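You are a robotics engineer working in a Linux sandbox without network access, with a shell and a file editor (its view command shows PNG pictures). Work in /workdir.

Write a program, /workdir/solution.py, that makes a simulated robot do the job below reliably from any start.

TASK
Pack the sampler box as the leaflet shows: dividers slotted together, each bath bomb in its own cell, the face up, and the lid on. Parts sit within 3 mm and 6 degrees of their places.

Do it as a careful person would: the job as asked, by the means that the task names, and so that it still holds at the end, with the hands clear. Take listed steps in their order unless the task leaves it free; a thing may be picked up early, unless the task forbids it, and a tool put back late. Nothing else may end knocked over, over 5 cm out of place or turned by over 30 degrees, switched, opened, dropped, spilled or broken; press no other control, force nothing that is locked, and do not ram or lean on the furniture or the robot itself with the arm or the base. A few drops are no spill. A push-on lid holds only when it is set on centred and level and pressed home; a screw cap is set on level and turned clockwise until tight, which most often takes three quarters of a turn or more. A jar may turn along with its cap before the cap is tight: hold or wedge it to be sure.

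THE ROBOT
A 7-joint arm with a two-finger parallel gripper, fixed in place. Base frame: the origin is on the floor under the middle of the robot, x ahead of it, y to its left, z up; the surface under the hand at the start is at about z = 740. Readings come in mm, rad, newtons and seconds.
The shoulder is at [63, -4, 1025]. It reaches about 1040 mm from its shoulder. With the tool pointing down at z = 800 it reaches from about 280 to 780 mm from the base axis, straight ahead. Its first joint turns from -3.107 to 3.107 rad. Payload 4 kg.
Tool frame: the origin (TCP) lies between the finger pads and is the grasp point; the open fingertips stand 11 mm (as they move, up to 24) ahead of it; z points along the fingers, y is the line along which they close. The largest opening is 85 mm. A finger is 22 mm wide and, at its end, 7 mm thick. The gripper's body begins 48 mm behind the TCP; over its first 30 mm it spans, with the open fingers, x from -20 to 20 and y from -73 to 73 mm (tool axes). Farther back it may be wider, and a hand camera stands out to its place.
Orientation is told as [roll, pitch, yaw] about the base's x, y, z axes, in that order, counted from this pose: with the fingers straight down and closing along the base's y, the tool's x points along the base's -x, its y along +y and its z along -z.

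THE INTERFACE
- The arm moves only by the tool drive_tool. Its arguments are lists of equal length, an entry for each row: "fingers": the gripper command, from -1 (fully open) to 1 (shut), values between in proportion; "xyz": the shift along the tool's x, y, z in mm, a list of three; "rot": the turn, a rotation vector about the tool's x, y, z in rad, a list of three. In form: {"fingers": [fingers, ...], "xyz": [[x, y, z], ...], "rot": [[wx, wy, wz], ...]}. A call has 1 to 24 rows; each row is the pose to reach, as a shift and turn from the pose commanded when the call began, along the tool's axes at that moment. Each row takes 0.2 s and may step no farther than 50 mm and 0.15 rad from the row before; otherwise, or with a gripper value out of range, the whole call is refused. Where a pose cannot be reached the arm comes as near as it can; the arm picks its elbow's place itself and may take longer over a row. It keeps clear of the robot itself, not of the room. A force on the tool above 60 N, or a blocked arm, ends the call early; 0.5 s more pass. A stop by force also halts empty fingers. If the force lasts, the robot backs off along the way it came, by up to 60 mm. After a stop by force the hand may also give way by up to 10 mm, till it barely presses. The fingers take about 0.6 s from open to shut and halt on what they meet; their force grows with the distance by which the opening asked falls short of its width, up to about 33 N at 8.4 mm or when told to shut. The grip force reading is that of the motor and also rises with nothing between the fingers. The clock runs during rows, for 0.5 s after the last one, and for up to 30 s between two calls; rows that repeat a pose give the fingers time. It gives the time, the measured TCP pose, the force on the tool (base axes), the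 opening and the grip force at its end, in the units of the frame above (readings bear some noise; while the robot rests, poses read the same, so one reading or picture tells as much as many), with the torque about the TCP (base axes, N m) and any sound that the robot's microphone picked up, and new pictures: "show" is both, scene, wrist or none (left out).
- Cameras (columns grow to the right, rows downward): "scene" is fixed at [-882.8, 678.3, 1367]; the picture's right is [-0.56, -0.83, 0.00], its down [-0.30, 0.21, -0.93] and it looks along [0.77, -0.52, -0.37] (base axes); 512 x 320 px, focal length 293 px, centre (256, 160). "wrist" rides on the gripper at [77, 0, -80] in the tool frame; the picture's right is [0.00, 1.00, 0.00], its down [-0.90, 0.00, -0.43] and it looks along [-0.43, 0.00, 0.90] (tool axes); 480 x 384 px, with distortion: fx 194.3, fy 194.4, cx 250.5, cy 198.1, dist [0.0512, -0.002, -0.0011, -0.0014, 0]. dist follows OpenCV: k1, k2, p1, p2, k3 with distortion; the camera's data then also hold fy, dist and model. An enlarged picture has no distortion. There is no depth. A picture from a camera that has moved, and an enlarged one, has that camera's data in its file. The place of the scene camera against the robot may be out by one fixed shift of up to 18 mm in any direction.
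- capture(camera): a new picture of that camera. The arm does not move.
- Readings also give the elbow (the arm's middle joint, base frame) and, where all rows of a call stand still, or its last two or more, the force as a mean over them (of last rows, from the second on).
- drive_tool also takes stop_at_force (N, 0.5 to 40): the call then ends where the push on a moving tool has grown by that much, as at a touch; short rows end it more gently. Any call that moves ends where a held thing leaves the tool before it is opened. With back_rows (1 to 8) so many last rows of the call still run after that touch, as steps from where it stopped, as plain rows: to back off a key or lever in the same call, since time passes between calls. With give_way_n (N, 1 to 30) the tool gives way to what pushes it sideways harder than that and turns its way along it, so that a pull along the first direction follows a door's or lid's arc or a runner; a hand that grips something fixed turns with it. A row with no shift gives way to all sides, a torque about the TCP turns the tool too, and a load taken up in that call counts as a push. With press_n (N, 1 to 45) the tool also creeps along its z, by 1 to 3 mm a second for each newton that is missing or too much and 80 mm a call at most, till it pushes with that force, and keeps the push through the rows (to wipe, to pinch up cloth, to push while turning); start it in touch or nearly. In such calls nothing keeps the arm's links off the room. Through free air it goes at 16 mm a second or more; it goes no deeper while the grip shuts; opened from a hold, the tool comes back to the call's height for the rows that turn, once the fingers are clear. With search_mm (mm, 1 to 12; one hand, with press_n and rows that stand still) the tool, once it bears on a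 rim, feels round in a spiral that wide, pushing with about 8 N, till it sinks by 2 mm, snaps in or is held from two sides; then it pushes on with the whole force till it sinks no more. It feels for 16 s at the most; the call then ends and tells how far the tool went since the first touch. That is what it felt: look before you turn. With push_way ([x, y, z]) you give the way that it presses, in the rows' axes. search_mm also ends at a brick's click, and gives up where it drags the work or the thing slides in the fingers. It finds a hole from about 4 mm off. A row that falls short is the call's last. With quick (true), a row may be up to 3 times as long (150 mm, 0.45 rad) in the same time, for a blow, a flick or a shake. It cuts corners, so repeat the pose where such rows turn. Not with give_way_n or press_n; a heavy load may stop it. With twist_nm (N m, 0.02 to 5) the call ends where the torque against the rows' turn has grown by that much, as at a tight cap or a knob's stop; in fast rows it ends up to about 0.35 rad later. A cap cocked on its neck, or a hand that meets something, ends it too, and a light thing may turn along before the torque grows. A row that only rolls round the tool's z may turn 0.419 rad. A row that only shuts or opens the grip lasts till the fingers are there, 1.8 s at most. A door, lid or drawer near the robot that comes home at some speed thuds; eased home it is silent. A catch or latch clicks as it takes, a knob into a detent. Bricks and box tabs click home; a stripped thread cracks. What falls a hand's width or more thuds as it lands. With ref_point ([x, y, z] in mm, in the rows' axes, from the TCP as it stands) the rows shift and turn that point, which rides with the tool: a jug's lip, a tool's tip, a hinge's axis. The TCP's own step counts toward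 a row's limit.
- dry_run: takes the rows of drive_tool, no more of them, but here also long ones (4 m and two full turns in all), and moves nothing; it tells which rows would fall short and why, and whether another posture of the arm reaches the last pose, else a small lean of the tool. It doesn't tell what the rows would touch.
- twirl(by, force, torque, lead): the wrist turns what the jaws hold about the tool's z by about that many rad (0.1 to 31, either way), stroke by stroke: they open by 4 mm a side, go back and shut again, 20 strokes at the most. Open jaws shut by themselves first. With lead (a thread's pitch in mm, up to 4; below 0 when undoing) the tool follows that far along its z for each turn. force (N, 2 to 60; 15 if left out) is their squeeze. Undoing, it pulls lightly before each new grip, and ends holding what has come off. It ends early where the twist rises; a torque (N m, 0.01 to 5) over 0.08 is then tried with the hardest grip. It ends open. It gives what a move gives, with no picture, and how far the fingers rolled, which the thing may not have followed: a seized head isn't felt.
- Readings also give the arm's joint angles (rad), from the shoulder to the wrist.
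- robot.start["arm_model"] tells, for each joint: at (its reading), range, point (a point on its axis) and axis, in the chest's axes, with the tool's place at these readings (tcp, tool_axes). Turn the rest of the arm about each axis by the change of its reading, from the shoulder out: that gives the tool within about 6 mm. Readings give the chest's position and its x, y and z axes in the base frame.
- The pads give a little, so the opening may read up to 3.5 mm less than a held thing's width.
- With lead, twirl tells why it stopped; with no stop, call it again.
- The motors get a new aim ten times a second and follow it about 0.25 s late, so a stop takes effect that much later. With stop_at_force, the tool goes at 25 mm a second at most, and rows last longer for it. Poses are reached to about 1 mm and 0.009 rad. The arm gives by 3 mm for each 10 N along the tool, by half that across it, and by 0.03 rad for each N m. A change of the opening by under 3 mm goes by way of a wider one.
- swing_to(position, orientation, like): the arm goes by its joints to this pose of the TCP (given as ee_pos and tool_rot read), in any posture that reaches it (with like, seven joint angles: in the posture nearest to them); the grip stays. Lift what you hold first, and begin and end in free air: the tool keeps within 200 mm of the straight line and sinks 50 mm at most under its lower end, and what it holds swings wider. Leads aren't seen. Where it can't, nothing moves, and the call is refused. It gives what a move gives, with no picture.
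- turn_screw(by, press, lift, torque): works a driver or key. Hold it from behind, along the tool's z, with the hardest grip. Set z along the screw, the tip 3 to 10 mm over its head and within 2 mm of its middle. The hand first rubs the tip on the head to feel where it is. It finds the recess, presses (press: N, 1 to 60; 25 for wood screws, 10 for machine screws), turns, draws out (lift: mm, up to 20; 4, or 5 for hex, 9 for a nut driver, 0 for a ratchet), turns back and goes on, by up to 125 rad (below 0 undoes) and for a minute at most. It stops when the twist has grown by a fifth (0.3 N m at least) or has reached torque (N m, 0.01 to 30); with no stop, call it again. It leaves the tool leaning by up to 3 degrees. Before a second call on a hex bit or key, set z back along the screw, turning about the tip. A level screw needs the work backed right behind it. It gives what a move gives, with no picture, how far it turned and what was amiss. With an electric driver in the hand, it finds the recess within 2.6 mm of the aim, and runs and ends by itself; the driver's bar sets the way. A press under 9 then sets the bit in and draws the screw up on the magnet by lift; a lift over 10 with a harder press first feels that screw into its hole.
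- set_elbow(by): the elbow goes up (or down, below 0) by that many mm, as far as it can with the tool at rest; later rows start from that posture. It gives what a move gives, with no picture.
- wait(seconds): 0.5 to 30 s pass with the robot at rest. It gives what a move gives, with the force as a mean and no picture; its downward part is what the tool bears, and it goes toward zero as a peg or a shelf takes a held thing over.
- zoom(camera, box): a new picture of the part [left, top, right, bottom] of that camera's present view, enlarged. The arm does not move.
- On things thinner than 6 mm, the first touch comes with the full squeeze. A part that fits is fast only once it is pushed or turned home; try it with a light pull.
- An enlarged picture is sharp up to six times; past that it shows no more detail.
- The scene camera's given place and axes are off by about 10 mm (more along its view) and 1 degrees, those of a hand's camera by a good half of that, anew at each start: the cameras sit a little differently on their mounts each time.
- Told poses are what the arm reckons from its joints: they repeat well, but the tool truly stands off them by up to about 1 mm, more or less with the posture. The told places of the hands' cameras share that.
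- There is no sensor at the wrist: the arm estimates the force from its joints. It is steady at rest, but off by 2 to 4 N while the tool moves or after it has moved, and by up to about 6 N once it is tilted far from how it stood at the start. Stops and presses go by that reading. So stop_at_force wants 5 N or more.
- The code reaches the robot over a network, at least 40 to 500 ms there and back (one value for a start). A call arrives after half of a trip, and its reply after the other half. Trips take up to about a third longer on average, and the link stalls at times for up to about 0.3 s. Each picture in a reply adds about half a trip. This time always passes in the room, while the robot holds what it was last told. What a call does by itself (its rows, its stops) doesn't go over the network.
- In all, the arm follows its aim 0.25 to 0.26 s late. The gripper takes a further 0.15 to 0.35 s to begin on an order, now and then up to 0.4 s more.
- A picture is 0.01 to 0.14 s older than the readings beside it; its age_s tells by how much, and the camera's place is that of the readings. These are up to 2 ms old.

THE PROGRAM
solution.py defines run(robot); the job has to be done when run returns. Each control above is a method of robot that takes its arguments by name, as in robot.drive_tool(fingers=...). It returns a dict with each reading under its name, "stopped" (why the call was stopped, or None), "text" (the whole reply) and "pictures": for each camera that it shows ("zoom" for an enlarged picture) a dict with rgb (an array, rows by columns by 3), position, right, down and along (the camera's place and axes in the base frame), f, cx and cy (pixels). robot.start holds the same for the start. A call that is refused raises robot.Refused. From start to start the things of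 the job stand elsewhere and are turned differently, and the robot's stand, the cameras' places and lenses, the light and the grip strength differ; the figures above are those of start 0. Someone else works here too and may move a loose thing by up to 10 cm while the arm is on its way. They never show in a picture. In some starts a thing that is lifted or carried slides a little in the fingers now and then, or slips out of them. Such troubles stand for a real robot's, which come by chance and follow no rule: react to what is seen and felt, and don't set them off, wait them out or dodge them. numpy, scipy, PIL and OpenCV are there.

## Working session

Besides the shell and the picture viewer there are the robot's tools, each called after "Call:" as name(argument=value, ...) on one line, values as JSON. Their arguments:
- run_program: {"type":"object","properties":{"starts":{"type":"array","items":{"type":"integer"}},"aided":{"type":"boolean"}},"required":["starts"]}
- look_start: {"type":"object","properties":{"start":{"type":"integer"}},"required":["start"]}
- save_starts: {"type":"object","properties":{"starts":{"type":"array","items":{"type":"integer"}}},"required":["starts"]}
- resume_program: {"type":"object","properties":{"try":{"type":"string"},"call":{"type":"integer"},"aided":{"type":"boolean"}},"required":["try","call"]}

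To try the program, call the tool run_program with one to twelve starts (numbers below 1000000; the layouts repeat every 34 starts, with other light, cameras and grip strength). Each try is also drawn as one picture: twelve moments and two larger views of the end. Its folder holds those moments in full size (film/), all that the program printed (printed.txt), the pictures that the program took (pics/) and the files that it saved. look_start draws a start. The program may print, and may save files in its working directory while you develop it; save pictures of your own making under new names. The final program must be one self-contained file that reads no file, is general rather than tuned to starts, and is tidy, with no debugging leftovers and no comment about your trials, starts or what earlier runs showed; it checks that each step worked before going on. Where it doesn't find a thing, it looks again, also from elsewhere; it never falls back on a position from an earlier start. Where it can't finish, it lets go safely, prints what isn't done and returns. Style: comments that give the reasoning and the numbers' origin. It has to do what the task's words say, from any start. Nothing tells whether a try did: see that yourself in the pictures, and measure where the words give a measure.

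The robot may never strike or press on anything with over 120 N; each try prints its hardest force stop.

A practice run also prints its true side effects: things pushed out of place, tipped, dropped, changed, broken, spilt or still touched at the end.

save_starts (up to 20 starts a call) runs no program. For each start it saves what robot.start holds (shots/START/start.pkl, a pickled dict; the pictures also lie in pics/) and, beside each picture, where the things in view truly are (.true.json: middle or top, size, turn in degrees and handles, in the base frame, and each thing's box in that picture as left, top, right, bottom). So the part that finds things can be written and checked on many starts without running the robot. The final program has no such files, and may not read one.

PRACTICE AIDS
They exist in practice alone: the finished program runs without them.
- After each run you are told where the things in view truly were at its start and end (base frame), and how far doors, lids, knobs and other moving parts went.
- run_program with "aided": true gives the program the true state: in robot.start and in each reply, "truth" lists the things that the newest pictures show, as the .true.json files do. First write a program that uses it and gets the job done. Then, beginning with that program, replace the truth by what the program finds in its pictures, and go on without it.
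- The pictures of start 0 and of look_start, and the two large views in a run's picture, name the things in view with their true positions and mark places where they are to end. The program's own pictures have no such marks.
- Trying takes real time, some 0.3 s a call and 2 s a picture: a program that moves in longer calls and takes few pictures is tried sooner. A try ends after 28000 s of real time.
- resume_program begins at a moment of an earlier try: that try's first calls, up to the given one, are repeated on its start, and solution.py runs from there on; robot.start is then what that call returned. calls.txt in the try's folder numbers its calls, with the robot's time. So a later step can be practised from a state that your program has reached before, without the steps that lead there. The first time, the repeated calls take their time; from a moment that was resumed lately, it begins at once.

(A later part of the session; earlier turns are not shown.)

```bash
cd /workdir; cat src/a_shapes.py src/b_vision.py
```

```text
"""Packs the sampler box: teal dividers, gold dividers, three rows of bath bombs, lid.

Everything is found with the wrist camera: first roughly, in a survey from high up,
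then closely, by fitting each part's known outline to a near picture.  The camera's
mount is calibrated on the box's dots.  Each part is measured again in the fingers
before it goes in, and in the box afterwards; a step that failed is done anew.

Units are mm, rad and N.  A pose is a 4x4 matrix in the base frame.
"""
from types import SimpleNamespace

import cv2
import numpy as np
from scipy.ndimage import gaussian_filter1d, map_coordinates
from scipy.optimize import least_squares
from scipy.spatial.transform import Rotation

rad = np.radians
inv = np.linalg.inv
norm = np.linalg.norm


class Mishap(Exception):
    """A step did not work out; the text says how."""


# ---------------------------------------------------------------- geometry

UP = np.array([0.0, 0.0, 1.0])


def wrap(angle, period=2 * np.pi):
    return (angle + period / 2) % period - period / 2


def unit(v):
    return v / norm(v, axis=-1, keepdims=True)


def frame(place=(0, 0, 0), turn=(0, 0, 0)):
    """Pose from a place and a rotation vector."""
    pose = np.eye(4)
    pose[:3, :3] = Rotation.from_rotvec(turn).as_matrix()
    pose[:3, 3] = place
    return pose


def upright(place, yaw=0.0):
    return frame(place, yaw * UP)


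def yaw_of(pose):
    return np.arctan2(pose[..., 1, 0], pose[..., 0, 0])


def tilt_of(pose):
    return np.arccos(np.clip(pose[2, 2], -1, 1))


def apply(pose, points):
    return points @ pose[:3, :3].T + pose[:3, 3]


def shifted(poses, by):
    poses = poses.copy()
    poses[..., :3, 3] += by
    return poses


def apart(a, b):
    """Distance and angle between poses."""
    trace = (a[..., :3, :3] * b[..., :3, :3]).sum((-1, -2))
    return (norm(a[..., :3, 3] - b[..., :3, 3], axis=-1),
            np.arccos(np.clip((trace - 1) / 2, -1, 1)))


def grid(*axes):
    """All combinations of the values, one to a row."""
    return np.stack(np.meshgrid(*axes, indexing='ij'), -1).reshape(-1, len(axes)).astype(float)


def ring(radius, z, count):
    angle = np.arange(count) * 2 * np.pi / count
    return np.c_[radius * np.cos(angle), radius * np.sin(angle), np.full(count, float(z))]


def fourfold(points):
    return np.vstack([apply(upright((0, 0, 0), k * np.pi / 2), points) for k in range(4)])


def hand_poses(rows):
    """Tool poses from rows of x, y, z, heading, pitch, roll.

    With all angles zero the fingers point down and the camera is on the +x side.
    The heading turns the camera's side about the vertical; a positive pitch swings
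    the fingers toward that side, which lifts the camera.
    """
    rows = np.atleast_2d(rows)
    poses = np.tile(np.eye(4), (len(rows), 1, 1))
    turn = Rotation.from_euler('ZYX', rows[:, 3:] * [1, -1, 1])
    poses[:, :3, :3] = turn.as_matrix() * [1, -1, -1]
    poses[:, :3, 3] = rows[:, :3]
    return poses


# ---------------------------------------------------------------- the kit
# Sizes were measured in close pictures.  A part's origin is the middle of its underside.

TABLE = 740.0           # from the robot's description; the calibration refines it
FLOOR, RIM = 4.0, 46.0  # the box's floor and rim above the table
CELL = 56.65            # from one dot on the box's floor to the next
DIVIDER = 28.0          # a divider's height
LID_TOP, LID_SEAT = 22.0, 28.0  # lid's top face above its edge; that edge above the table

# The dots' colours by cell.  The box's x runs along the purple dots, as do its guides.
DOTS = {(-1, 1): 'pink', (0, 1): 'blue', (1, 1): 'green',
        (-1, 0): 'purple', (0, 0): 'gold', (1, 0): 'purple',
        (-1, -1): 'green', (0, -1): 'blue', (1, -1): 'pink'}

# Hue (degrees), usual and greatest strength of each colour in the plane of log(R/G) and
# log(B/G), counted from the table's own colour, so that light and colour cast drop out.
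# The bath bombs are pastel: what is more vivid than they are is something else.
COLOURS = {'pink': (28, 0.22, 0.75), 'purple': (70, 0.25, 0.9), 'blue': (131, 0.3, 0.75),
           'green': (-148, 0.2, 0.75), 'teal': (176, 0.45, 9), 'gold': (-76, 0.45, 9)}


def block(centre, half, rounding=0.0):
    """An obstacle: a cuboid, grown all round by the rounding."""
    return frame(centre), np.array(half, float), rounding


def square_edges(layer, across, along, z, way):
    """Edge samples on a square's four sides; the layer falls outward (1) or inward (-1)."""
    points = grid([across], along, [z])
    same = np.ones((len(points), 1))
    return layer, fourfold(points), fourfold(same * [way, 0, 0]), fourfold(same * [0, 1, 0])


def dot_edges(cell, colour):
    out = ring(1, 0, 12)
    return colour, 9.8 * out + [*np.multiply(cell, CELL), FLOOR], out, np.cross(UP, out)


def kind(name, **facts):
    """What is known of a kind of thing.

    marks     (colour, points, weight): where that colour shows (+) and where not (-)
    least     the score of those marks from which it counts as found
    rest      how high above the table it stands at first (pans: 4), and the doubt of that
    yaws      the turns to try when scanning for it
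    hull      corners of its convex body, whose outline shows in its colour
    edges     further edges: (layer, points, way in which the layer falls, tangents)
    solids    its body as an obstacle;  balls: the same as spheres, when it is carried
    symmetry  the turn about its axis after which it fits its place again
    takes     headings from which it can be taken;  puts: and put in its place
    leans     the hand's (pitch, roll) to choose from
    hold      the height on its axis that the fingers aim at, and how far short they stop
    width     the opening that is read when it is held; opening, squeeze, release: as asked
    lift      the height by which it is clear of what it stood in
    drop      how far above its place it has to be let go
    """
    return SimpleNamespace(**{'name': name, 'hull': None, 'edges': [], 'drop': 0.0, **facts})


def every(step, span=360):
    return rad(np.arange(0, span, step))


BOX = kind(
    'box', yaws=every(4, 180),
    # Half way up between a dot and a bath bomb lying on it: either will do.
    marks=[(colour, ring(4, 12, 3) + [*np.multiply(cell, CELL), 0], 1 / 9)
           for cell, colour in DOTS.items()],
    # The rim, 168 inside and 174 outside, is lit from above: brighter than all around it.
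    edges=[square_edges('light', across, np.linspace(-76, 76, 20), RIM, way)
           for across, way in ((84, -1), (87, 1))],
    solids=[block((x, y, RIM / 2), (1.5 if x else 87, 1.5 if y else 87, RIM / 2))
            for x, y in ((85.5, 0), (-85.5, 0), (0, 85.5), (0, -85.5))])
EMPTY_BOX = kind('box', edges=BOX.edges + [dot_edges(*dot) for dot in DOTS.items()])

# The leaflet is an A3 sheet that leans back by 28 degrees over a 420 x 193 base, on two
# ribs.  It is known by its three teal pictures of the lid.  Its solids are grown by
# 8 mm, as it is only seen from afar.
SHEET = frame((0, -96.5, 3), (rad(62), 0, 0))
SHEET_SIZE = (420.0, 297.0)
LID_PICTURES = np.array([[(-123.5, 84, 0), (-60, 70, 0), (-78, 12, 0), (-141.5, 26, 0)],
                         [(67, 79, 0), (137, 79, 0), (137, 9, 0), (67, 9, 0)],
                         [(33, 159, 0), (80, 148.5, 0), (67.5, 105, 0), (20.5, 115.5, 0)]])


def on_sheet(scale):
    """The lid pictures' corners, drawn toward their middles or pushed away from them."""
    middles = LID_PICTURES.mean(1, keepdims=True)
    points = apply(SHEET, (middles + scale * (LID_PICTURES - middles)).reshape(-1, 3))
    points[:, 2] = np.round(points[:, 2] / 10) * 10  # few heights make for a quick scan
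    return points


def sheet_edges(share):
    corners = apply(SHEET, LID_PICTURES)
    sides = (np.roll(corners, -1, 1) - corners).reshape(-1, 3)
    return ('teal', corners.reshape(-1, 3) + share * sides,
            np.cross(SHEET[:3, 2], unit(sides)), unit(sides))


LEAFLET = kind(
    'leaflet', yaws=every(3), marks=[('teal', on_sheet(0.55), 1), ('teal', on_sheet(1.4), -1)],
    edges=[sheet_edges(share) for share in (0.15, 0.3, 0.7, 0.85)],
    solids=[(SHEET @ frame((0, 148.5, 0)), np.array([210, 148.5, 1.5]), 8.0)]
    + [block((x, 0.165 * z, z), (2, 96.5 - 0.36 * (z - 22), 22), 8.0)
       for x in (-126, 126) for z in range(22, 264, 44)])


def divider(colour):
    """A card 166 x 3 x 28 with bevelled corners.

    The fingers pinch it flat, so the hand can only lean in the card's own plane.
    """
    along = np.linspace(-70, 70, 13)
    return kind(
        colour + ' divider', colour=colour, least=0.18, rest=(FLOOR, 0.5), yaws=every(2, 180),
        marks=[(colour, grid(along, [0], [25]), 0.7),
               (colour, grid(along, [-16, 16], [25]), -1),
               (colour, grid([-80, -77, 77, 80], [0], [25]), 0.3),
               (colour, grid([-92, -89, -86, 86, 89, 92], [0], [25]), -0.4)],
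        hull=np.vstack([grid([-x, x], [-1.5, 1.5], [z])
                        for x, z in ((81, 0), (83, 2), (83, 24), (80.5, DIVIDER))]),
        solids=[block((0, 0, 14), (83, 1.5, 14))],
        balls=grid(np.linspace(-76, 76, 9), [0], [7, 21], [7]),
        symmetry=np.pi, takes=every(180), puts=every(180),
        leans=rad(grid(range(-15, 36, 5), [0])),
        hold=(14, 0), width=3, opening=18, squeeze=0, release=14, lift=36)


def round_bomb(colour):
    """A ball of radius 19 with a belt of radius 20; its middle is 18 above its flat."""
    return kind(
        colour + ' bath bomb', colour=colour, least=0.45, rest=(2, 3), yaws=[0.0],
        marks=[(colour, ring(13.5, 18, 12), 1), (colour, ring(30, 18, 16), -1)],
        hull=np.vstack([ring(19.4 * np.cos(a), 18 + 19.4 * np.sin(a), 36)
                        for a in rad(np.arange(-80, 81, 10))]),
        solids=[block((0, 0, 18), (0, 0, 0), 20)], balls=np.array([[0, 0, 18, 20.0]]),
        symmetry=rad(15), takes=every(15), puts=every(90),
        leans=rad(grid(range(0, 61, 6), [0])),
        hold=(18, 4), width=35, opening=52, squeeze=27, release=39, lift=15)


TEAL, GOLD = divider('teal'), divider('gold')
ROUND = {colour: round_bomb(colour) for colour in ('pink', 'blue', 'green', 'purple')}

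# The face: a straight band of radius 21 and height 10 under a dome that ends at 21.
FACE = kind(
    'face bath bomb', colour='gold', least=0.4, rest=(2, 3), yaws=[0.0],
    marks=[('gold', ring(16, 12, 12), 1), ('gold', ring(30, 10, 16), -1)],
    hull=np.vstack([ring(r, z, 36) for r, z in
                    ((21, 0), (21, 10), (18, 14.5), (14, 18), (8, 20.3), (2, 21))]),
    solids=[block((0, 0, 5), (5, 5, 0), 16)], balls=np.array([[0, 0, 10, 21.0]]),
    symmetry=np.pi, takes=every(15), puts=every(15), leans=rad(grid(range(0, 37, 6), [0])),
    hold=(3.5, 0), width=41, opening=54, squeeze=31, release=48, lift=15, drop=26.5)

# The lid is 182 square, crossed by ribbons 14.6 wide, and is carried by its bow.
LID = kind(
    'lid', colour='teal', least=0.5, rest=(FLOOR, 2), yaws=every(3, 90),
    marks=[('teal', fourfold(grid([20, 50, 82], [20, 50, 82], [LID_TOP])), 1),
           ('teal', fourfold(grid([104], [-60, 60], [LID_TOP])), -0.5),
           ('teal', fourfold(grid([35, 60, 85], [0], [LID_TOP])), -0.5)],
    hull=grid([-91, 91], [-91, 91], [0, LID_TOP]),
    edges=[square_edges('teal', 7.3, np.r_[-86:-31:6, 32:87:6], LID_TOP, -1)],
    solids=[block((0, 0, 11), (91, 91, 11)), block((0, 0, 25), (0, 0, 0), 20)],
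    balls=grid(np.linspace(-82, 82, 6), np.linspace(-82, 82, 6), [11], [13]),
    symmetry=np.pi / 2, takes=every(45), puts=every(45), leans=rad(grid(range(0, 37, 3), [0])),
    hold=(LID_TOP + 3, 0), width=42, opening=62, squeeze=0, release=58, lift=25)

FACE_YAW = rad(0)

# The leaflet's steps in their order: the kind of part and its pose in the box.
STEPS = (
    [(TEAL, upright((0, side * CELL / 2, FLOOR))) for side in (1, -1)]
    + [(GOLD, upright((side * CELL / 2, 0, FLOOR), np.pi / 2)) for side in (1, -1)]
    + [(ROUND.get(colour, FACE), upright((*np.multiply(cell, CELL), FLOOR), FACE_YAW * (colour == 'gold')))
       for cell, colour in DOTS.items()]
    + [(LID, upright((0, 0, LID_SEAT)))])


class Thing:
    """One thing on the table, in the hand or in the box."""

    def __init__(self, its_kind, pose):
        self.kind, self.pose = its_kind, pose

    @property
    def place(self):
        return self.pose[:3, 3]

    def bounds(self, margin):
        """Corners of a cuboid around it, with a margin at the sides."""
        x, y, z = self.kind.hull.max(0) if self.kind.hull is not None else (87, 87, RIM)
        return apply(self.pose, grid([-x - margin, x + margin], [-y - margin, y + margin], [0, z]))

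    def solids(self):
        return [(self.pose @ pose, half, rounding) for pose, half, rounding in self.kind.solids]


# ---------------------------------------------------------------- the hand's shape

CAMERA = np.array([77.0, 0.0, -80.0])  # in the tool frame, from the robot's description


def tip_ahead(gap):
    """How far the fingertips stand ahead of the TCP (found by touching the table)."""
    return np.interp(gap, [20, 42, 60, 85], [24, 22.3, 18.8, 11])


def finger_balls(gap, side):
    """Spheres (x, y, z, radius; tool frame) for one finger and its linkage."""
    y, tip = gap / 2, tip_ahead(gap)
    pad = grid([-8, 8], [y + 3.5], tip - np.array([3.5, 14, 25]), [3.5])
    links = [[0, y + 10, tip - 40, 14], [0, y + 20, tip - 55, 15],
             [0, 53, -65, 20], [0, 25, -68, 22]]
    return np.vstack([pad, links]) * [1, side, 1, 1]


def hand_balls(gap):
    """The whole hand: fingers, body, camera and cable plug, the last three with 3 mm to spare."""
    body = [[0, 48, -88, 21], [0, -48, -88, 21], [62, 25, -155, 27], [62, -25, -155, 27],
            [82, 0, -92, 31], [55, 0, -105, 23], [-50, 0, -118, 27]]
    return np.vstack([finger_balls(gap, 1), finger_balls(gap, -1), body,
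                      grid([0], [0], range(-105, -320, -35), [49])])


# ---------------------------------------------------------------- pictures

class Eyes:
    """What all pictures share: the camera's true seat, the table's colour, the leaflet."""

    def __init__(self):
        self.mount = np.eye(4)   # true camera in the frame of the told one
        self.neutral = np.zeros(2, np.float32)
        self.sheet = None        # pose of the leaflet's sheet, which hides things

    def hidden(self, eye, points):
        """Whether the sheet stands between the eye and the points."""
        if self.sheet is None:
            return np.zeros(np.broadcast(eye, points).shape[:-1], bool)
        to_sheet = inv(self.sheet)
        a, b = apply(to_sheet, eye), apply(to_sheet, points)
        share = a[..., 2:] / (a[..., 2:] - b[..., 2:] + 1e-9)
        hit = a + share * (b - a)
        return ((a[..., 2] * b[..., 2] < 0) & (abs(hit[..., 0]) < SHEET_SIZE[0] / 2)
                & (hit[..., 1] > -10) & (hit[..., 1] < SHEET_SIZE[1]))


def camera_pose(data):
    pose = frame(data['position'])
    u, _, v = np.linalg.svd(np.array([data['right'], data['down'], data['along']]).T)
    pose[:3, :3] = u @ v  # the told axes are rounded
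    return pose


def to_pixels(data, local):
    """Points in the camera's axes to (column, row); OpenCV's lens model."""
    depth = np.maximum(local[..., 2], 1e-3)
    x, y = np.clip(local[..., 0] / depth, -3, 3), np.clip(local[..., 1] / depth, -3, 3)
    if 'dist' in data:
        k1, k2, p1, p2, k3 = data['dist']
        r2 = np.minimum(x * x + y * y, 4)  # the polynomial turns back far outside the picture
        k = 1 + r2 * (k1 + r2 * (k2 + r2 * k3))
        x, y = (x * k + 2 * p1 * x * y + p2 * (r2 + 2 * x * x),
                y * k + 2 * p2 * x * y + p1 * (r2 + 2 * y * y))
    return np.stack([data['cx'] + data['f'] * x, data['cy'] + data.get('fy', data['f']) * y], -1)


class Picture:
    """A wrist picture that can be read at points in space."""

    def __init__(self, eyes, data, hand, gap):
        self.eyes, self.data, self.hand, self.gap = eyes, data, hand, gap
        self.told = camera_pose(data)
        # A light blur takes out the grain; the 8 keeps dark pixels from seeming coloured.
        rgb = cv2.GaussianBlur(data['rgb'].astype(np.float32), (0, 0), 0.6 * max(1, data['f'] / 300))
        self.light = rgb.mean(2) / np.percentile(rgb.mean(2), 80)
        self.chroma = np.log((rgb[..., [0, 2]] + 8) / (rgb[..., 1:2] + 8))
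        self.layers = {}

    @property
    def camera(self):
        return self.told @ self.eyes.mount

    @property
    def eye(self):
        return self.camera[:3, 3]

    def pixels(self, points):
        # The told centre counts from the picture's corner, array indices from a pixel's middle.
        return to_pixels(self.data, apply(inv(self.camera), points)) - 0.5

    def fingers(self):
        """Mask of the pixels that the fingers cover."""
        mask = np.zeros(self.light.shape, np.uint8)
        around = unit(grid([-1, 1], [-1, 1], [-1, 1])) * 1.5
        for side in (1, -1):
            balls = finger_balls(self.gap, side)
            for group in (balls[:6], balls[4:7], balls[6:]):
                shell = (group[:, None, :3] + group[:, None, 3:] * around).reshape(-1, 3)
                corners = np.round(self.pixels(apply(self.hand, shell))).astype(np.int32)
                cv2.fillConvexPoly(mask, cv2.convexHull(corners), 1)
        return mask > 0

    def erase(self, corners):
        """Takes the colour out of a convex body, so that it is not taken for something else."""
        hull = cv2.convexHull(np.round(self.pixels(corners)).astype(np.int32))
        mask = cv2.fillConvexPoly(np.zeros(self.light.shape, np.uint8), hull, 1)
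        self.chroma[mask > 0] = self.eyes.neutral
        self.layers = {}

    def layer(self, name):
        """Brightness, or how much of a colour each pixel has (0 to 1); NaN on the fingers."""
        if name not in self.layers:
            if name == 'light':
                value = self.light.copy()
            else:
                hue, usual, most = COLOURS[name]
                c, s = np.cos(rad(hue)), np.sin(rad(hue))
                chroma = self.chroma - self.eyes.neutral
                # Nothing is left 34 degrees off the hue; neighbouring hues are 36 or more apart.
                strength = chroma @ [c, s] - 1.5 * abs(chroma @ [-s, c])
                value = np.clip(np.minimum(strength / usual, (most - norm(chroma, axis=-1)) / 0.15), 0, 1)
            value[self.fingers()] = np.nan
            self.layers[name] = value
        return self.layers[name]

    def read(self, name, points):
        """A layer's values at these points; NaN where they are not seen."""
        where = np.moveaxis(self.pixels(points)[..., ::-1], -1, 0)
        value = map_coordinates(self.layer(name), where, order=1, cval=np.nan, prefilter=False)
        value[self.eyes.hidden(self.eye, points)] = np.nan
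        return value


SCAN_STEP = 3.0  # as wide as a divider, so that none falls between the grid's lines


def top_view(pictures, layer, xy, z):
    """A layer mapped onto a level plane; steep and near views count most."""
    points = np.dstack([xy, np.full(xy.shape[:2], z)])
    total, weights = 0.0, 1e-12
    for picture in pictures:
        value = picture.read(layer, points)
        weight = np.isfinite(value) * (100 / norm(points - picture.eye, axis=-1)) ** 6
        total, weights = total + weight * np.nan_to_num(value), weights + weight
    view = (total / weights).astype(np.float32)
    return 0.8 * view + 0.2 * cv2.GaussianBlur(view, (0, 0), 2)  # so that a match peaks in its middle


def scan(pictures, its_kind, middle, radius, count=1):
    """The best matches of a kind's colour marks around a place: (score up to 1, pose)."""
    n = int(radius / SCAN_STEP)
    pad = int(max(norm(points[:, :2], axis=1).max() for _, points, _ in its_kind.marks) / SCAN_STEP) + 1
    axis = np.arange(-n - pad, n + pad + 1) * SCAN_STEP
    xy = np.stack(np.meshgrid(middle[0] + axis, middle[1] + axis, indexing='ij'), -1)
    views = {key: top_view(pictures, key[0], xy, middle[2] + key[1])
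             for key in {(layer, z) for layer, points, _ in its_kind.marks for z in points[:, 2]}}
    best = np.full((2 * n + 1, 2 * n + 1), -1, np.float32)
    best_yaw = np.zeros_like(best)
    for yaw in its_kind.yaws:
        score = np.zeros_like(best)
        for layer, points, weight in its_kind.marks:
            cells = np.round(apply(upright((0, 0, 0), yaw), points) / SCAN_STEP).astype(int) + pad
            for (i, j, _), z in zip(cells, points[:, 2]):
                score += weight / len(points) * views[layer, z][i:i + 2 * n + 1, j:j + 2 * n + 1]
        best_yaw[score > best] = yaw
        best = np.maximum(best, score)
    xy, found = xy[pad:-pad, pad:-pad], []
    for _ in range(count):
        at = np.unravel_index(best.argmax(), best.shape)
        pose = upright((*xy[at], middle[2]), float(best_yaw[at]))
        found.append((float(best[at]), pose))
        # No second match inside this one: blank its body and 22 mm around it.
        half = abs(its_kind.hull).max(0)[:2] if its_kind.hull is not None else np.zeros(2)
        local = (xy - pose[:2, 3]) @ pose[:2, :2]
        best[(abs(local) < half * [1.5, 1] + 18).all(-1)] = -1
    return found


def outline(picture, corners):
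    """Samples on a convex body's outline: points, outward normals and tangents."""
    order = cv2.convexHull(picture.pixels(corners).astype(np.float32), returnPoints=False)[:, 0]
    points, tangents = [], []
    for a, b in zip(corners[order], corners[np.roll(order, -1)]):
        count = int(norm(b - a) / 6) + 1
        points += [a + (b - a) * (k + 0.5) / count for k in range(count)]
        tangents += [unit(b - a)] * count
    points, tangents = np.array(points), np.array(tangents)
    normals = unit(np.cross(points - picture.eye, tangents))
    normals *= np.sign(((points - corners.mean(0)) * normals).sum(1))[:, None]
    return points, normals, tangents


def find_edges(picture, its_kind, pose, reach):
    """Looks for a kind's edges within reach of where the pose puts them.

    Each edge found spans a plane with the eye.  Gives the model's points (its own
    frame), the normals of those planes, the edges' contrast, and how many were in view.
    """
    groups = [(layer, apply(pose, points), way @ pose[:3, :3].T, along @ pose[:3, :3].T)
              for layer, points, way, along in its_kind.edges]
    if its_kind.hull is not None:
        groups.append((its_kind.colour, *outline(picture, apply(pose, its_kind.hull))))
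    # Edges are as soft as the pixels are large, or about 1 mm at the best.
    soft = max(1.0, 1.2 * norm(pose[:3, 3] - picture.eye) / picture.data['f'])
    step = soft / 4
    offsets = np.arange(-int(reach / step) - 4, int(reach / step) + 5) * step
    found, in_view = [], 0
    for layer, points, ways, tangents in groups:
        line = points[:, None] + offsets[:, None] * ways[:, None]
        profile = np.mean([picture.read(layer, line + t * tangents[:, None]) for t in (-0.8, 0, 0.8)], 0)
        seen = np.isfinite(profile).all(1)
        in_view += seen.sum()
        fall = -gaussian_filter1d(np.nan_to_num(profile), 1.6, order=1, mode='nearest') * 4
        peak = fall[:, 3:-3].argmax(1) + 3
        left, top, right = (fall[np.arange(len(peak)), peak + k] for k in (-1, 0, 1))
        good = seen & (top > np.maximum(left, right)) & (top > (0.02 if layer == 'light' else 0.05))
        exact = offsets[peak] + step * (left - right) / (2 * (left - 2 * top + right) - 1e-9)
        planes = unit(np.cross(points + exact[:, None] * ways - picture.eye, tangents))
        contrast = np.minimum(top / (0.12 if layer == 'light' else 0.25), 1)
        found.append(np.c_[apply(inv(pose), points), planes, contrast][good])
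    found = np.vstack(found)
    return found[:, :3], found[:, 3:6], found[:, 6], in_view


def fit(pictures, its_kind, pose, doubt, reaches=(6, 4, 2.5, 1.5, 1.5)):
    """Refines a pose on the edges in the pictures.

    doubt: how far the pose may be out along and about its own axes.  Also gives the
    share of the edge samples in view that lie on the result, in the worst picture.
    """
    first, share = pose, 0.0
    for reach in reaches:
        edges = [find_edges(picture, its_kind, pose, reach) for picture in pictures]
        points, planes, contrast = (np.concatenate([e[k] for e in edges]) for k in range(3))
        eyes = np.vstack([np.tile(p.eye, (len(e[0]), 1)) for p, e in zip(pictures, edges)])
        if len(points) < 8:
            return first, 0.0
        for _ in range(5):
            miss = ((apply(pose, points) - eyes) * planes).sum(1)
            local = planes @ pose[:3, :3]
            slope = np.c_[local, np.cross(points, local)]
            # Edges are good to about 0.5 mm; those far off belong to something else.
            weight = contrast / (1 + (miss / (reach / 3)) ** 2) ** 2 / 0.5 ** 2
            moved = inv(first) @ pose
            drift = np.r_[moved[:3, 3], Rotation.from_matrix(moved[:3, :3]).as_rotvec()]
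            stiff = 1 / np.square(doubt)
            change = -np.linalg.solve(slope.T * weight @ slope + np.diag(stiff),
                                      slope.T @ (weight * miss) + stiff * drift)
            pose = pose @ frame(change[:3], change[3:])
        hits = np.split(abs(miss) < 1.0, np.cumsum([len(e[0]) for e in edges])[:-1])
        share = min(hit.sum() / max(e[3], 12) for hit, e in zip(hits, edges))
    return pose, share
```

```bash
cd /workdir; cat src/c_arm.py
```

```text
# ---------------------------------------------------------------- the arm

def told_pose(reply):
    pose = frame(reply['ee_pos'])
    pose[:3, :3] = Rotation.from_euler('xyz', reply['tool_rot']).as_matrix() * [-1, 1, -1]
    return pose


class Arm:
    """Straight moves, the grip and the wrist camera; and which poses the arm can take."""

    def __init__(self, robot, eyes):
        self.robot, self.eyes = robot, eyes
        self.reply = start = robot.start
        self.asked = 85.0  # the opening last asked for
        self.lens = start['pictures']['wrist']
        self.seat = inv(self.pose) @ camera_pose(self.lens)
        chest = frame(start['chest position'])
        chest[:3, :3] = np.transpose(start['chest axes'])
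        model = start['arm_model']
        joints = apply(chest, np.array(model['point'] + [model['tcp']]))
        self.shoulder = np.r_[joints[0, :2], joints[1, 2]]
        self.upper, self.fore, self.hand = norm(np.diff(joints[[1, 3, 5, 7]], axis=0), axis=1)

    @property
    def pose(self):
        return told_pose(self.reply)

    @property
    def gap(self):
        return self.reply['finger_gap']

    def azimuth(self, place):
        return np.arctan2(place[..., 1] - self.shoulder[1], place[..., 0] - self.shoulder[0])

    def posture(self, poses):
        """With the elbow up: the margin to the arm's limits (mm or so), and the forearm's spheres."""
        along = poses[:, :3, 2]
        wrist = poses[:, :3, 3] - self.hand * along
        span = norm(wrist - self.shoulder, axis=1, keepdims=True)
        way = (wrist - self.shoulder) / span
        foot = (self.upper ** 2 - self.fore ** 2 + span ** 2) / (2 * span)
        rise = np.sqrt(np.maximum(self.upper ** 2 - foot ** 2, 0))
        elbow = self.shoulder + foot * way + rise * unit(UP - way * way[:, 2:])
        forearm = unit(wrist - elbow)
        bend = np.arccos(np.clip((forearm * along).sum(1), -1, 1))
        hinge = np.cross(forearm, along)
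        twist = np.arctan2((hinge * poses[:, :3, 0]).sum(1), -(hinge * poses[:, :3, 1]).sum(1))
        # Keep off the stretched and the folded elbow, the straight wrist and the last two
        # joints' stops (2.04 and 3.05 rad); 200 mm a rad makes the angles comparable.
        margin = np.min([self.upper + self.fore - 7 - span[:, 0], span[:, 0] - 290,
                         200 * (bend - 0.25), 200 * (1.9 - bend), 200 * (2.7 - abs(twist))], 0)
        return margin, wrist[:, None] + np.array([0, 0.3, 0.6, 1])[:, None] * (elbow - wrist)[:, None]

    def line(self, a, b, step, turn):
        """Poses from a (left out) to b.  The heading never passes the last joint's stop."""
        rows = []
        for pose in (a, b):
            angles = Rotation.from_matrix(pose[:3, :3] * [1, -1, -1]).as_euler('ZYX') * [1, -1, 1]
            ahead = self.azimuth(pose[:3, 3])
            angles[0] = ahead + wrap(angles[0] - ahead)
            rows.append(np.r_[pose[:3, 3], angles])
        change = rows[1] - rows[0]
        count = int(max(norm(change[:3]) / step, abs(change[3:]).sum() / turn)) + 1
        return hand_poses(np.linspace(rows[0], rows[1], count + 1)[1:])

    def drive(self, steps, **options):
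        """One call of drive_tool; the steps are poses in the tool's present frame."""
        self.reply = self.robot.drive_tool(
            fingers=[1 - self.asked / 42.5] * len(steps), xyz=steps[:, :3, 3].tolist(),
            rot=Rotation.from_matrix(steps[:, :3, :3]).as_rotvec().tolist(), **options)
        if 'left the tool' in (self.reply['stopped'] or ''):
            raise Mishap('it slipped out of the fingers')

    def move(self, *goals, step=40.0, touch=None):
        """Goes straight from goal to goal.  With touch (N), tells whether it met something."""
        corners = [self.pose, *goals]
        path = np.vstack([self.line(a, b, step, 0.13) for a, b in zip(corners, corners[1:])])
        path = np.vstack([path, path[-1:]])  # one row more, for the arm to settle
        for first in range(0, len(path), 24):
            part = path[first:first + 24]
            # Counting from the measured pose takes out the arm's standing error as well.
            self.drive(inv(self.pose) @ part, **({'stop_at_force': touch} if touch else {}))
            if self.reply['stopped'] and touch:
                return True
            if self.reply['stopped']:
                raise Mishap('the hand was stopped: ' + self.reply['stopped'])
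            distance, angle = apart(self.pose, part[-1])
            if distance > 6 or angle > 0.05:
                raise Mishap('the arm fell short of a pose')
        return False

    def grip(self, opening):
        self.asked = opening
        self.drive(np.tile(np.eye(4), (4, 1, 1)))

    def swing(self, goal):
        """Goes by the joints into the plain elbow-up posture; for high, free air only."""
        angles = Rotation.from_matrix(goal[:3, :3] * [-1, 1, -1]).as_euler('xyz')
        like = [float(self.azimuth(goal[:3, 3])), 0.2, 0, 1.4, 0, 1.1, 0]
        self.reply = self.robot.swing_to(position=goal[:3, 3].tolist(), orientation=angles.tolist(), like=like)

    def raise_elbow(self):
        """The elbow drifts sideways over many moves; posture() counts on its being up."""
        if abs(self.reply['joint angles'][2]) > 0.4:
            self.reply = self.robot.set_elbow(by=200)

    def look(self, points=None):
        """A wrist picture: the whole view, or enlarged to the part that holds the points."""
        if points is None:
            data = self.robot.capture(camera='wrist')['pictures']['wrist']
        else:
            pixels = to_pixels(self.lens, apply(inv(self.pose @ self.seat @ self.eyes.mount), points))
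            size = np.array(self.lens['rgb'].shape[1::-1])
            half = size / 2 * np.clip(((np.ptp(pixels, axis=0) + 8) / size).max(), 0.2, 0.95)
            middle = np.clip((pixels.min(0) + pixels.max(0)) / 2, half, size - half)
            box = np.r_[middle - half, middle + half].round().astype(int).tolist()
            data = self.robot.zoom(camera='wrist', box=box)['pictures']['zoom']
        return Picture(self.eyes, data, self.pose, self.gap)


# ---------------------------------------------------------------- planning

FOREARM = 55.0  # radius of the forearm and wrist, with some to spare
TRAVEL = 62.0   # lowest point of hand and load on the way: clear of the rim (46) and the bow (47)


class Space:
    """The room that the hand, at one opening and with its load, has among the things."""

    def __init__(self, arm, table, things, gap, load=None):
        self.arm, self.table = arm, table
        self.solids = [solid for thing in things for solid in thing.solids()]
        self.balls = hand_balls(gap)
        if load:
            balls = load.kind.balls
            self.balls = np.vstack([self.balls, np.c_[apply(load.pose, balls[:, :3]), balls[:, 3]]])

    def centres(self, poses):
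        return self.balls[:, :3] @ poses[:, :3, :3].transpose(0, 2, 1) + poses[:, None, :3, 3]

    def gaps(self, poses):
        """For each pose: the margin to the arm's limits, then each sphere's distance from the nearest thing."""
        margin, forearm = self.arm.posture(poses)
        centres = np.concatenate([self.centres(poses), forearm], 1)
        nearest = centres[..., 2] - self.table
        for pose, half, rounding in self.solids:
            out = abs((centres - pose[:3, 3]) @ pose[:3, :3]) - half
            inside = np.minimum(out.max(-1), 0)
            nearest = np.minimum(nearest, norm(np.maximum(out, 0), axis=-1) + inside - rounding)
        return np.c_[margin, nearest - np.r_[self.balls[:, 3], [FOREARM] * 4]]

    def cost(self, poses, shifts=(0,)):
        """Grows as things come near the poses or their shifted copies; infinite at a touch."""
        gaps = np.min([self.gaps(shifted(poses, shift)) for shift in shifts], 0)
        return np.where(gaps.min(1) < 0, np.inf, np.exp(-np.maximum(gaps, 0) / 5).sum(1))

    def raised(self, poses):
        lowest = (self.centres(poses)[..., 2] - self.balls[:, 3]).min(1)
        return shifted(poses, np.maximum(self.table + TRAVEL - lowest, 0)[:, None] * UP)

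    def free(self, a, b):
        """Whether the line keeps 8 mm off everything, or as much as its ends do."""
        gaps = self.gaps(np.vstack([a[None], self.arm.line(a, b, 12, 0.08)]))
        wanted = np.minimum(np.r_[0, [8] * (gaps.shape[1] - 1)], min(gaps[0].min(), gaps[-1].min()) - 1)
        return bool((gaps >= wanted).all())

    def route(self, a, b):
        """Corner poses that lead from a to b: up, across and down, or else by way of others."""
        high = self.raised(np.array([a, b]))
        if self.free(a, high[0]) and self.free(*high) and self.free(high[1], b):
            return [*high, b]
        random = np.random.default_rng(0)
        between = self.arm.line(a, b, 5, 0.02)
        vias = between[random.integers(len(between), size=240)]
        spread = random.uniform(0.2, 1, (len(vias), 1))
        vias = shifted(vias, spread * random.normal([0, 0, 50], [130, 130, 90], (len(vias), 3)))
        vias[:, :3, :3] = vias[:, :3, :3] @ Rotation.from_rotvec(
            spread * random.normal(0, 0.2, (len(vias), 3))).as_matrix()
        vias = self.raised(np.vstack([high, vias]))
        vias = vias[self.gaps(vias).min(1) > 8]
        first = [via for via in vias if self.free(a, via)]
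        last = [via for via in vias if self.free(via, b)]

        def length(pair):
            return sum(np.dot(apart(p, q), [1, 200]) for p, q in zip((a, *pair), (*pair, b)))

        for pair in sorted(((p, q) for p in first for q in last), key=length)[:1500]:
            if self.free(*pair):
                return [*pair, b]
        raise Mishap('no free way was found for the hand')


def grips(its_kind, lean, headings):
    """Hand poses in a part's own frame."""
    poses = hand_poses(grid([0], [0], [0], headings, lean[:1], lean[1:]))
    height, short = its_kind.hold
    if not short:  # a leaning fingertip, 22 wide, dips its corner toward what is below
        height += 0.8 * 11 * abs(np.sin(lean[0]))
    return shifted(poses, height * UP - (short + tip_ahead(its_kind.width)) * poses[:, :3, 2])
```

```bash
cd /workdir; cat src/d_job.py
```

```text
# ---------------------------------------------------------------- the job

TRIES = 6  # for each part
TOUCH = 8  # N; the force reading is off by up to 4 N while the hand moves

# How far a pose may be out along and about its own axes, before a fit.
ON_TABLE = (10, 10, 0.3, 1e-3, 1e-3, 0.1)  # the box: its height is known
LOOSE = (10, 10, 10, 0.05, 0.05, 0.1)

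# Survey poses: distance from the shoulder, azimuth and pitch (degrees).  Together they show
# all of the table that the arm reaches, and the leaflet from three sides.
SURVEY = ((430, 5, 18), (600, 25, 30), (430, 45, 18), (600, 65, 30), (430, 85, 18))


def standing(its_kind):
    """The doubt for a part that stands upright; a bath bomb's outline tells nothing of its turn."""
    return 10, 10, its_kind.rest[1], 1e-3, 1e-3, 0.1 if len(its_kind.yaws) > 1 else 1e-3


class Packer:
    def __init__(self, robot):
        self.eyes = Eyes()
        self.arm = Arm(robot, self.eyes)
        self.table = TABLE
        self.box = self.leaflet = None
        self.loose = []   # parts that are still to be packed
        self.packed = []  # (kind, pose in the box)
        self.held = None  # its pose is in the tool's frame

    # ------------------------------------------------------------ getting about

    def space(self, gap, without=None, load=None):
        things = [self.leaflet, self.box, *self.loose]
        things += [Thing(its_kind, self.box.pose @ spot) for its_kind, spot in self.packed]
        return Space(self.arm, self.table, [t for t in things if t and t is not without], gap, load)

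    def travel(self, goal, without=None):
        space = self.space(max(self.arm.gap, self.arm.asked), without, self.held)
        self.arm.move(*space.route(self.arm.pose, goal), step=28 if self.held else 44)
        self.arm.raise_elbow()

    def views(self, point, distances):
        """Free hand poses that show a point clear of the fingers: poses, costs, slants of the view."""
        choices = grid(every(15), rad([-12, 0, 10, 20, 30, 42, 55]), rad([-20, 0, 20]), rad([-8, -18]), distances)
        poses = hand_poses(np.c_[np.zeros((len(choices), 3)), choices[:, :3]])
        rays = poses[:, :3, 0] * np.sin(choices[:, 3:4]) + poses[:, :3, 2] * np.cos(choices[:, 3:4])
        eyes = point - rays * choices[:, 4:]
        poses = shifted(poses, eyes - poses[:, :3, :3] @ CAMERA)
        space = self.space(max(self.arm.gap, self.arm.asked), load=self.held)
        gaps = space.gaps(poses)
        good = (gaps[:, 0] > 12) & (gaps[:, 1:].min(1) > 15) & (-rays[:, 2] > 0.5)
        good &= ~self.eyes.hidden(eyes[:, None], point + ring(22, 0, 6)).any(1)
        if not good.any():
            raise Mishap('no place was found to look from')
        slant = np.arccos(-rays[:, 2])
        cost = 3 * slant + 2 * abs(choices[:, 2]) - choices[:, 3] + np.log(choices[:, 4])
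        return poses[good], cost[good], slant[good]

    def go_and_see(self, point, distance, like=None):
        """Brings the camera over a point, with the hand turned much as it is or is to be."""
        poses, cost, _ = self.views(point, [distance, 1.3 * distance])
        turn = apart(poses, self.arm.pose if like is None else like)[1]
        self.travel(poses[np.argmin(cost + 0.5 * turn)])

    # ------------------------------------------------------------ finding things

    def survey(self):
        """Pictures of the whole table from 390 above it, which is well over the leaflet."""
        height = TABLE + 390
        poses = hand_poses([[*(self.arm.shoulder[:2] + r * np.array([np.cos(rad(a)), np.sin(rad(a))])),
                             height, rad(a), rad(pitch), 0] for r, a, pitch in SURVEY])
        if self.box:
            self.travel(poses[0])
        else:
            self.arm.move(shifted(self.arm.pose, (height - self.arm.pose[2, 3]) * UP))
            self.arm.swing(poses[0])
        pictures = []
        for pose in poses:
            self.arm.move(pose)
            pictures.append(self.arm.look())
        return pictures

    def workspace(self):
        """Middle and half width of the square that holds all that the arm can reach of the table."""
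        return np.r_[self.arm.shoulder[:2] + [430, 380], self.table], 560

    def find_furniture(self, pictures):
        """The lid, the leaflet and the box, in this order: each would confuse the next."""
        middle, radius = self.workspace()
        for lid in self.notice(pictures, LID, middle, radius, 1):
            for picture in pictures:
                picture.erase(apply(lid.pose, LID.hull * [1.1, 1.1, 1]))
        self.find_leaflet(pictures)
        score, pose = scan(pictures, BOX, middle, radius)[0]
        if score > 0.45:
            self.box = Thing(BOX, pose)

    def find_leaflet(self, pictures):
        middle, radius = self.workspace()
        self.eyes.sheet = None
        # Picture by picture, since some show it from behind.
        matches = [scan([picture], LEAFLET, middle + [150, 150, 0], radius)[0] for picture in pictures]
        score, pose = max(matches, key=lambda match: match[0])
        if score > 0.55:
            showing = [picture for picture, match in zip(pictures, matches) if match[0] > 0.8 * score]
            self.leaflet = Thing(LEAFLET, fit(showing, LEAFLET, pose, ON_TABLE, (14, 10, 6, 4))[0])
        if self.leaflet:
            self.eyes.sheet = self.leaflet.pose @ SHEET

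    def find_parts(self, pictures):
        middle, radius = self.workspace()
        for its_kind in (FACE, *ROUND.values()):
            self.notice(pictures, its_kind, middle, radius, 4)
        # The dividers' rack shares a pan with the lid; far from it, hoses look much like them.
        for lid in [thing for thing in self.loose if thing.kind is LID]:
            for its_kind in (TEAL, GOLD):
                self.notice(pictures, its_kind, lid.place, 300, 2)

    def notice(self, pictures, its_kind, middle, radius, count):
        """Scans for a kind of part and brings the list of loose parts up to date."""
        found = []
        for score, pose in scan(pictures, its_kind, np.r_[middle[:2], self.table + its_kind.rest[0]], radius, count):
            places = [self.box.pose @ spot for k, spot in self.packed if k.colour == its_kind.colour]
            if score < its_kind.least or any(apart(pose, place)[0] < 20 for place in places):
                continue
            same = [t for t in self.loose if t.kind is its_kind and apart(t.pose, pose)[0] < 20]
            thing = same[0] if same else Thing(its_kind, pose)
            thing.pose, thing.score = pose, score
            self.loose += [] if same else [thing]
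            found.append(thing)
        return found

    def calibrate(self):
        """Finds the camera's true seat on the hand, and the table's height, from the empty box.

        Views from all sides tell a shift of the camera from a shift of the box, leaning
        views give the heights, near and far ones tell a turn of the camera from a shift.
        """
        poses, _, slant = self.views(self.box.place + FLOOR * UP, [215, 340])
        poses = poses[(slant < rad(27)) & (poses[:, 2, 2] < -np.cos(rad(36)))]
        chosen = [poses[np.argmax(poses[:, 2, 3])]]
        while len(chosen) < 7:
            nearest = np.min([np.dot([1, 200], apart(poses, pose)) for pose in chosen], 0)
            chosen.append(poses[nearest.argmax()])
        chosen.sort(key=lambda pose: wrap(yaw_of(pose) - self.arm.azimuth(self.box.place)))
        sights = []
        for pose in chosen:
            self.travel(pose)
            picture = self.arm.look(self.box.bounds(20))
            score, pose = scan([picture], BOX, self.box.place, 30)[0]
            pose, share = fit([picture], EMPTY_BOX, pose, LOOSE, (9, 6, 4, 2.5, 1.5, 1.5))
            if share > 0.5:
                points, planes, contrast, _ = find_edges(picture, EMPTY_BOX, pose, 1.5)
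                sights.append((picture.told, points, planes @ picture.camera[:3, :3], contrast))
                box = pose
        if len(sights) < 6:
            raise Mishap('the box is not where it was seen')

        def misses(x):
            pose, mount = upright(x[:3], x[3]), frame(x[4:7], x[7:])
            return np.concatenate([(apply(inv(told @ mount) @ pose, points) * planes).sum(1) * contrast
                                   for told, points, planes, contrast in sights])

        x = least_squares(misses, np.r_[box[:3, 3], yaw_of(box), np.zeros(6)], loss='soft_l1', f_scale=0.3,
                          x_scale=[1, 1, 1, 0.01, 1, 1, 1, 0.01, 0.01, 0.01]).x
        if np.percentile(abs(misses(x)), 80) > 1.0:
            raise Mishap('the box moved while it was measured')
        self.box.pose, self.table, self.eyes.mount = upright(x[:3], x[3]), x[2], frame(x[4:7], x[7:])

    def get_bearings(self):
        pictures = self.survey()
        # Most of what is bright in these pictures is the table.
        self.eyes.neutral = np.median(np.vstack([p.chroma[(p.light > 0.85) & ~p.fingers()] for p in pictures]), 0)
        self.find_furniture(pictures)
        if not self.box:
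            raise Mishap('the box was not found')
        self.calibrate()
        self.find_leaflet(pictures)
        self.find_parts(pictures)

    def measure_box(self, picture):
        """Follows the box by its rim; tells whether it is still about where it was."""
        pose, share = fit([picture], BOX, self.box.pose, ON_TABLE, (4, 2.5, 1.5, 1.5))
        if share < 0.5:
            return False
        self.box.pose = upright((*pose[:2, 3], self.table), yaw_of(pose))
        return True

    def look_in_box(self, like=None):
        """A near picture of the box, which is searched for if it has been moved."""
        for distance in (215, 330, 420):
            self.go_and_see(self.box.place + 20 * UP, distance, like)
            picture = self.arm.look(self.box.bounds(10) if distance < 300 else None)
            if self.measure_box(picture) and distance < 300:
                return picture
            score, pose = scan([picture], BOX, self.box.place, 140)[0]
            if score > 0.35:
                # The box looks the same after half a turn: keep to the side that was begun.
                yaw = yaw_of(self.box.pose)
                pose = upright(pose[:3, 3], yaw + wrap(yaw_of(pose) - yaw, np.pi))
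                self.box.pose = fit([picture], BOX, pose, ON_TABLE, (9, 6, 4, 2.5))[0]
                self.go_and_see(self.box.place + 20 * UP, 215, like)
                picture = self.arm.look(self.box.bounds(10))
                if self.measure_box(picture):
                    return picture
        raise Mishap('the box was not found again')

    def examine(self, thing, spot):
        """Measures a loose part from near by; None if it is not there (any more)."""
        its_kind = thing.kind
        size = abs(its_kind.hull).max()
        self.go_and_see(thing.place + 18 * UP, 170 + 0.5 * size, self.plan(thing, spot, rough=True))
        picture = self.arm.look(thing.bounds(22))
        if thing in self.notice([picture], its_kind, thing.place, 24, 2):
            thing.pose, share = fit([picture], its_kind, thing.pose, standing(its_kind))
            if share > 0.5:
                return picture
        self.loose.remove(thing)
        self.search(its_kind, thing.place)
        return None

    def search(self, its_kind, place):
        """Looks around a place; someone may have moved a part by 100, or it may have rolled."""
        self.go_and_see(np.r_[place[:2], self.table + 20], 300)
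        self.notice([self.arm.look()], its_kind, place, 170, 3)

    def find(self, its_kind, spot):
        for surveys in range(2):
            for _ in range(4):
                things = [thing for thing in self.loose if thing.kind is its_kind]
                if not things:
                    break
                thing = max(things, key=lambda t: t.score)
                picture = self.examine(thing, spot)
                if picture:
                    return thing, picture
            if not surveys:
                pictures = self.survey()
                self.find_furniture(pictures)
                self.find_parts(pictures)
        raise Mishap('it was not found')

    # ------------------------------------------------------------ moving a part

    def plan(self, thing, spot, picture=None, rough=False):
        """The best grip on a part that also serves at its spot in the box.

        Gives the hand's pose for taking it, and the turn about the spot's axis with which
        it goes in.  The part is only turned about the vertical, so both share one lean.
        """
        its_kind, best = thing.kind, (np.inf, None, None)
        place = shifted(self.box.pose @ spot, its_kind.drop * UP)
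        taking, putting = self.space(its_kind.opening, thing), self.space(its_kind.release, thing)
        turns = its_kind.puts - its_kind.takes[:, None]
        fitting = np.where(abs(wrap(turns, its_kind.symmetry)) < 0.01, 0, np.inf)
        for lean in its_kind.leans:
            takes = thing.pose @ grips(its_kind, lean, its_kind.takes)
            puts = place @ grips(its_kind, lean, its_kind.puts)
            take_cost = taking.cost(takes, (0, -35 * takes[:, :3, 2], its_kind.lift * UP))
            put_cost = putting.cost(puts, (0, -35 * puts[:, :3, 2], 25 * UP, 50 * UP))
            if picture and its_kind is FACE:
                take_cost += self.clutter(picture, takes)
            # The camera on the far side and an upright hand leave the arm the most freedom.
            twists = [0.3 * wrap(yaw_of(p) - self.arm.azimuth(p[:, :3, 3])) ** 2 for p in (takes, puts)]
            cost = (take_cost + twists[0])[:, None] + put_cost + twists[1] + fitting + 5 * abs(lean).sum()
            i, j = np.unravel_index(cost.argmin(), cost.shape)
            if cost[i, j] < best[0]:
                best = cost[i, j], takes[i], upright((0, 0, 0), turns[i, j])
        if rough:
            return best[1]
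        if best[1] is None:
            raise Mishap('the hand finds no room for it')
        return best[1:]

    def clutter(self, picture, takes):
        """Cost of edges under the fingertips: the face is held below the height of a pan's rim."""
        feet = grid([-11, -5, 0, 5, 11], [25, 28, 31, 34, 37], [tip_ahead(FACE.width)])
        feet = np.array([[apply(take, feet * [1, side, 1]) for side in (1, -1)] for take in takes])
        light = np.nan_to_num(picture.read('light', feet), nan=1.0)
        return 15 * np.ptp(light, axis=2).max(1)

    def pick(self, thing, spot, picture):
        arm, its_kind = self.arm, thing.kind
        take, _ = self.plan(thing, spot, picture)
        arm.asked = its_kind.opening
        self.travel(shifted(take, -35 * take[:3, 2]))
        # A last look: it shows that the part is still there, and its height by parallax.
        second = arm.look(thing.bounds(10))
        pose, share = fit([picture, second], its_kind, thing.pose, standing(its_kind), (4, 2.5, 1.5, 1.5))
        if share < 0.4:
            raise Mishap('it is no longer where it was seen')
        take = pose @ inv(thing.pose) @ take
        thing.pose = pose
        if arm.move(shifted(take, -25 * take[:3, 2]), take, step=5, touch=TOUCH):
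            raise Mishap('the fingers met something on the way to it')
        arm.grip(its_kind.squeeze)
        if abs(arm.gap - its_kind.width) > 6 or arm.gap < 1.5:
            raise Mishap('the fingers missed it')
        self.loose.remove(thing)
        self.held = Thing(its_kind, inv(arm.pose) @ thing.pose)
        self.held.pose[1, 3] = 0  # the fingers centre what they close on
        arm.move(shifted(arm.pose, its_kind.lift * UP), step=8)

    def measure_held(self, picture):
        """Finds how the part sits in the fingers: it may have slid along the pads."""
        its_kind = self.held.kind
        doubt = (4, 4, 4, 0.04, 0.04, 0.04) if its_kind is LID else \
            (4, 0.7, 1.5, 0.005, 0.01, 0.01) if its_kind in (TEAL, GOLD) else (2, 2, 2, 1e-3, 1e-3, 1e-3)
        pose, share = fit([picture], its_kind, self.arm.pose @ self.held.pose, doubt)
        if share < 0.3:
            raise Mishap('it is not seen in the fingers')
        self.held.pose = inv(self.arm.pose) @ pose

    def aim(self, spot):
        """The hand's pose with the held part at a spot in the box; the turn with the most room."""
        its_kind = self.held.kind
        place = shifted(self.box.pose @ spot, its_kind.drop * UP)
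        heading = yaw_of(inv(self.held.pose))
        turns = every(np.degrees(its_kind.symmetry)) if len(its_kind.puts) != 4 else its_kind.puts - heading
        poses = np.array([place @ upright((0, 0, 0), turn) @ inv(self.held.pose) for turn in turns])
        gaps = np.min([self.space(its_kind.release).gaps(shifted(poses, z * UP)) for z in (0, 25, 50)], 0)
        twist = 0.3 * wrap(yaw_of(poses) - self.arm.azimuth(poses[:, :3, 3])) ** 2
        best = np.argmin(np.exp(-gaps / 5).sum(1) + twist)
        if gaps[best].min() < -3:
            raise Mishap('the hand finds no room at its place')
        return poses[best]

    def put(self, spot):
        arm, its_kind = self.arm, self.held.kind
        over = spot.copy()
        if its_kind is TEAL:  # over the box's middle, its end is not seen against the teal guides
            over[:2, 3] = 0
        self.travel(shifted(self.aim(over), (45 if its_kind is LID else 62 - its_kind.drop) * UP))
        picture = arm.look()
        self.measure_held(picture)
        if its_kind is not LID and not self.measure_box(picture):
            self.look_in_box()
            raise Mishap('the box had been moved')
        goal = self.aim(spot)
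        entry = {LID.name: 24, FACE.name: 18}.get(its_kind.name, 45)
        arm.move(shifted(goal, entry * UP), step=10)
        beyond = 0 if its_kind is FACE else 0.5 if its_kind in ROUND.values() else 3
        arm.move(shifted(goal, 8 * UP), shifted(goal, -beyond * UP), step=3, touch=TOUCH)
        if arm.pose[2, 3] - goal[2, 3] > 4:
            arm.move(shifted(arm.pose, entry * UP), step=8)
            raise Mishap('it does not go in')
        if its_kind is LID:
            arm.move(shifted(arm.pose, -8 * UP), step=1.5, touch=20)
        self.held = None
        arm.grip(its_kind.release)
        arm.move(shifted(arm.pose, -35 * arm.pose[:3, 2]), step=6)

    def press(self, spot):
        """Presses a divider home with shut fingers; tells how high it stands above its place."""
        arm = self.arm
        top = apply(self.box.pose @ spot, DIVIDER * UP)
        axes = arm.pose[:3, :3]
        goal = arm.pose
        goal[:3, 3] = top - tip_ahead(0) * axes[:, 2] + 11 * abs(axes[2, 0]) * UP
        arm.grip(0)
        arm.move(shifted(goal, 6 * UP), shifted(goal, -4 * UP), step=2, touch=TOUCH)
        height = arm.pose[2, 3] - goal[2, 3]
        arm.move(shifted(arm.pose, 20 * UP), step=10)
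        return height

    def check(self, its_kind, spot, picture):
        """Where a part is in the box, or None; and whether that is its spot."""
        place = self.box.pose @ spot
        doubt = LOOSE if its_kind is LID else (5, 5, 1.5, 1e-3, 1e-3, 0.05)
        if its_kind in (TEAL, GOLD):
            doubt = (0.5, 5, 1.5, 1e-3, 1e-3, 0.05)
        pose, share = fit([picture], its_kind, place, doubt, (8, 6, 4, 2.5, 1.5))
        off = inv(place) @ pose
        print('   check', off[:3, 3].round(1), round(share, 2))
        return (pose if share > 0.4 else None), share > 0.4 and norm(off[:3, 3]) < 2.5

    def pack(self, its_kind, spot):
        """One try at one part."""
        if not self.held:
            thing, picture = self.find(its_kind, spot)
            if its_kind is LID:
                take, turn = self.plan(thing, spot)
            self.pick(thing, spot, picture)
        self.put(spot)
        height = self.press(spot) if its_kind in (TEAL, GOLD) else 0
        pose, right = self.check(its_kind, spot, self.look_in_box() if its_kind is not LID else self.look_at_lid())
        if not right or abs(height) > 2.5:
            if pose is not None:
                thing = Thing(its_kind, pose)
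                thing.score = 2
                self.loose.append(thing)
            raise Mishap('it did not come to lie in its place (%.1f)' % height)
        self.packed.append((its_kind, spot))

    def look_at_lid(self):
        self.go_and_see(self.box.place + 50 * UP, 230)
        return self.arm.look(self.box.bounds(18))

    def recover(self):
        arm = self.arm
        if self.held and abs(arm.gap - self.held.kind.width) < 6 and arm.gap > 1.5 \
                and 'left the tool' not in (arm.reply['stopped'] or ''):
            return
        lost, self.held = self.held, None
        place = arm.pose[:3, 3]
        arm.grip(max(arm.asked, arm.gap + 8))
        arm.move(shifted(arm.pose, -35 * arm.pose[:3, 2]), step=10)
        if lost:
            self.search(lost.kind, place)

    def attempt(self, name, action, *arguments):
        for _ in range(TRIES):
            try:
                action(*arguments)
                return True
            except Mishap as mishap:
                print(f'{name}: {mishap}')
            try:
                self.recover()
            except Mishap as mishap:
                print(f'{name}: {mishap}')
        return False


def run(robot):
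    packer = Packer(robot)
    if not packer.attempt('getting the bearings', packer.get_bearings):
        print('Not done: nothing is packed.')
        return
    for done, (its_kind, spot) in enumerate(STEPS):
        if not packer.attempt(its_kind.name, packer.pack, its_kind, spot):
            print('Not done:', ', '.join(k.name for k, _ in STEPS[done:]))
            return
    print('The box is packed.')
```

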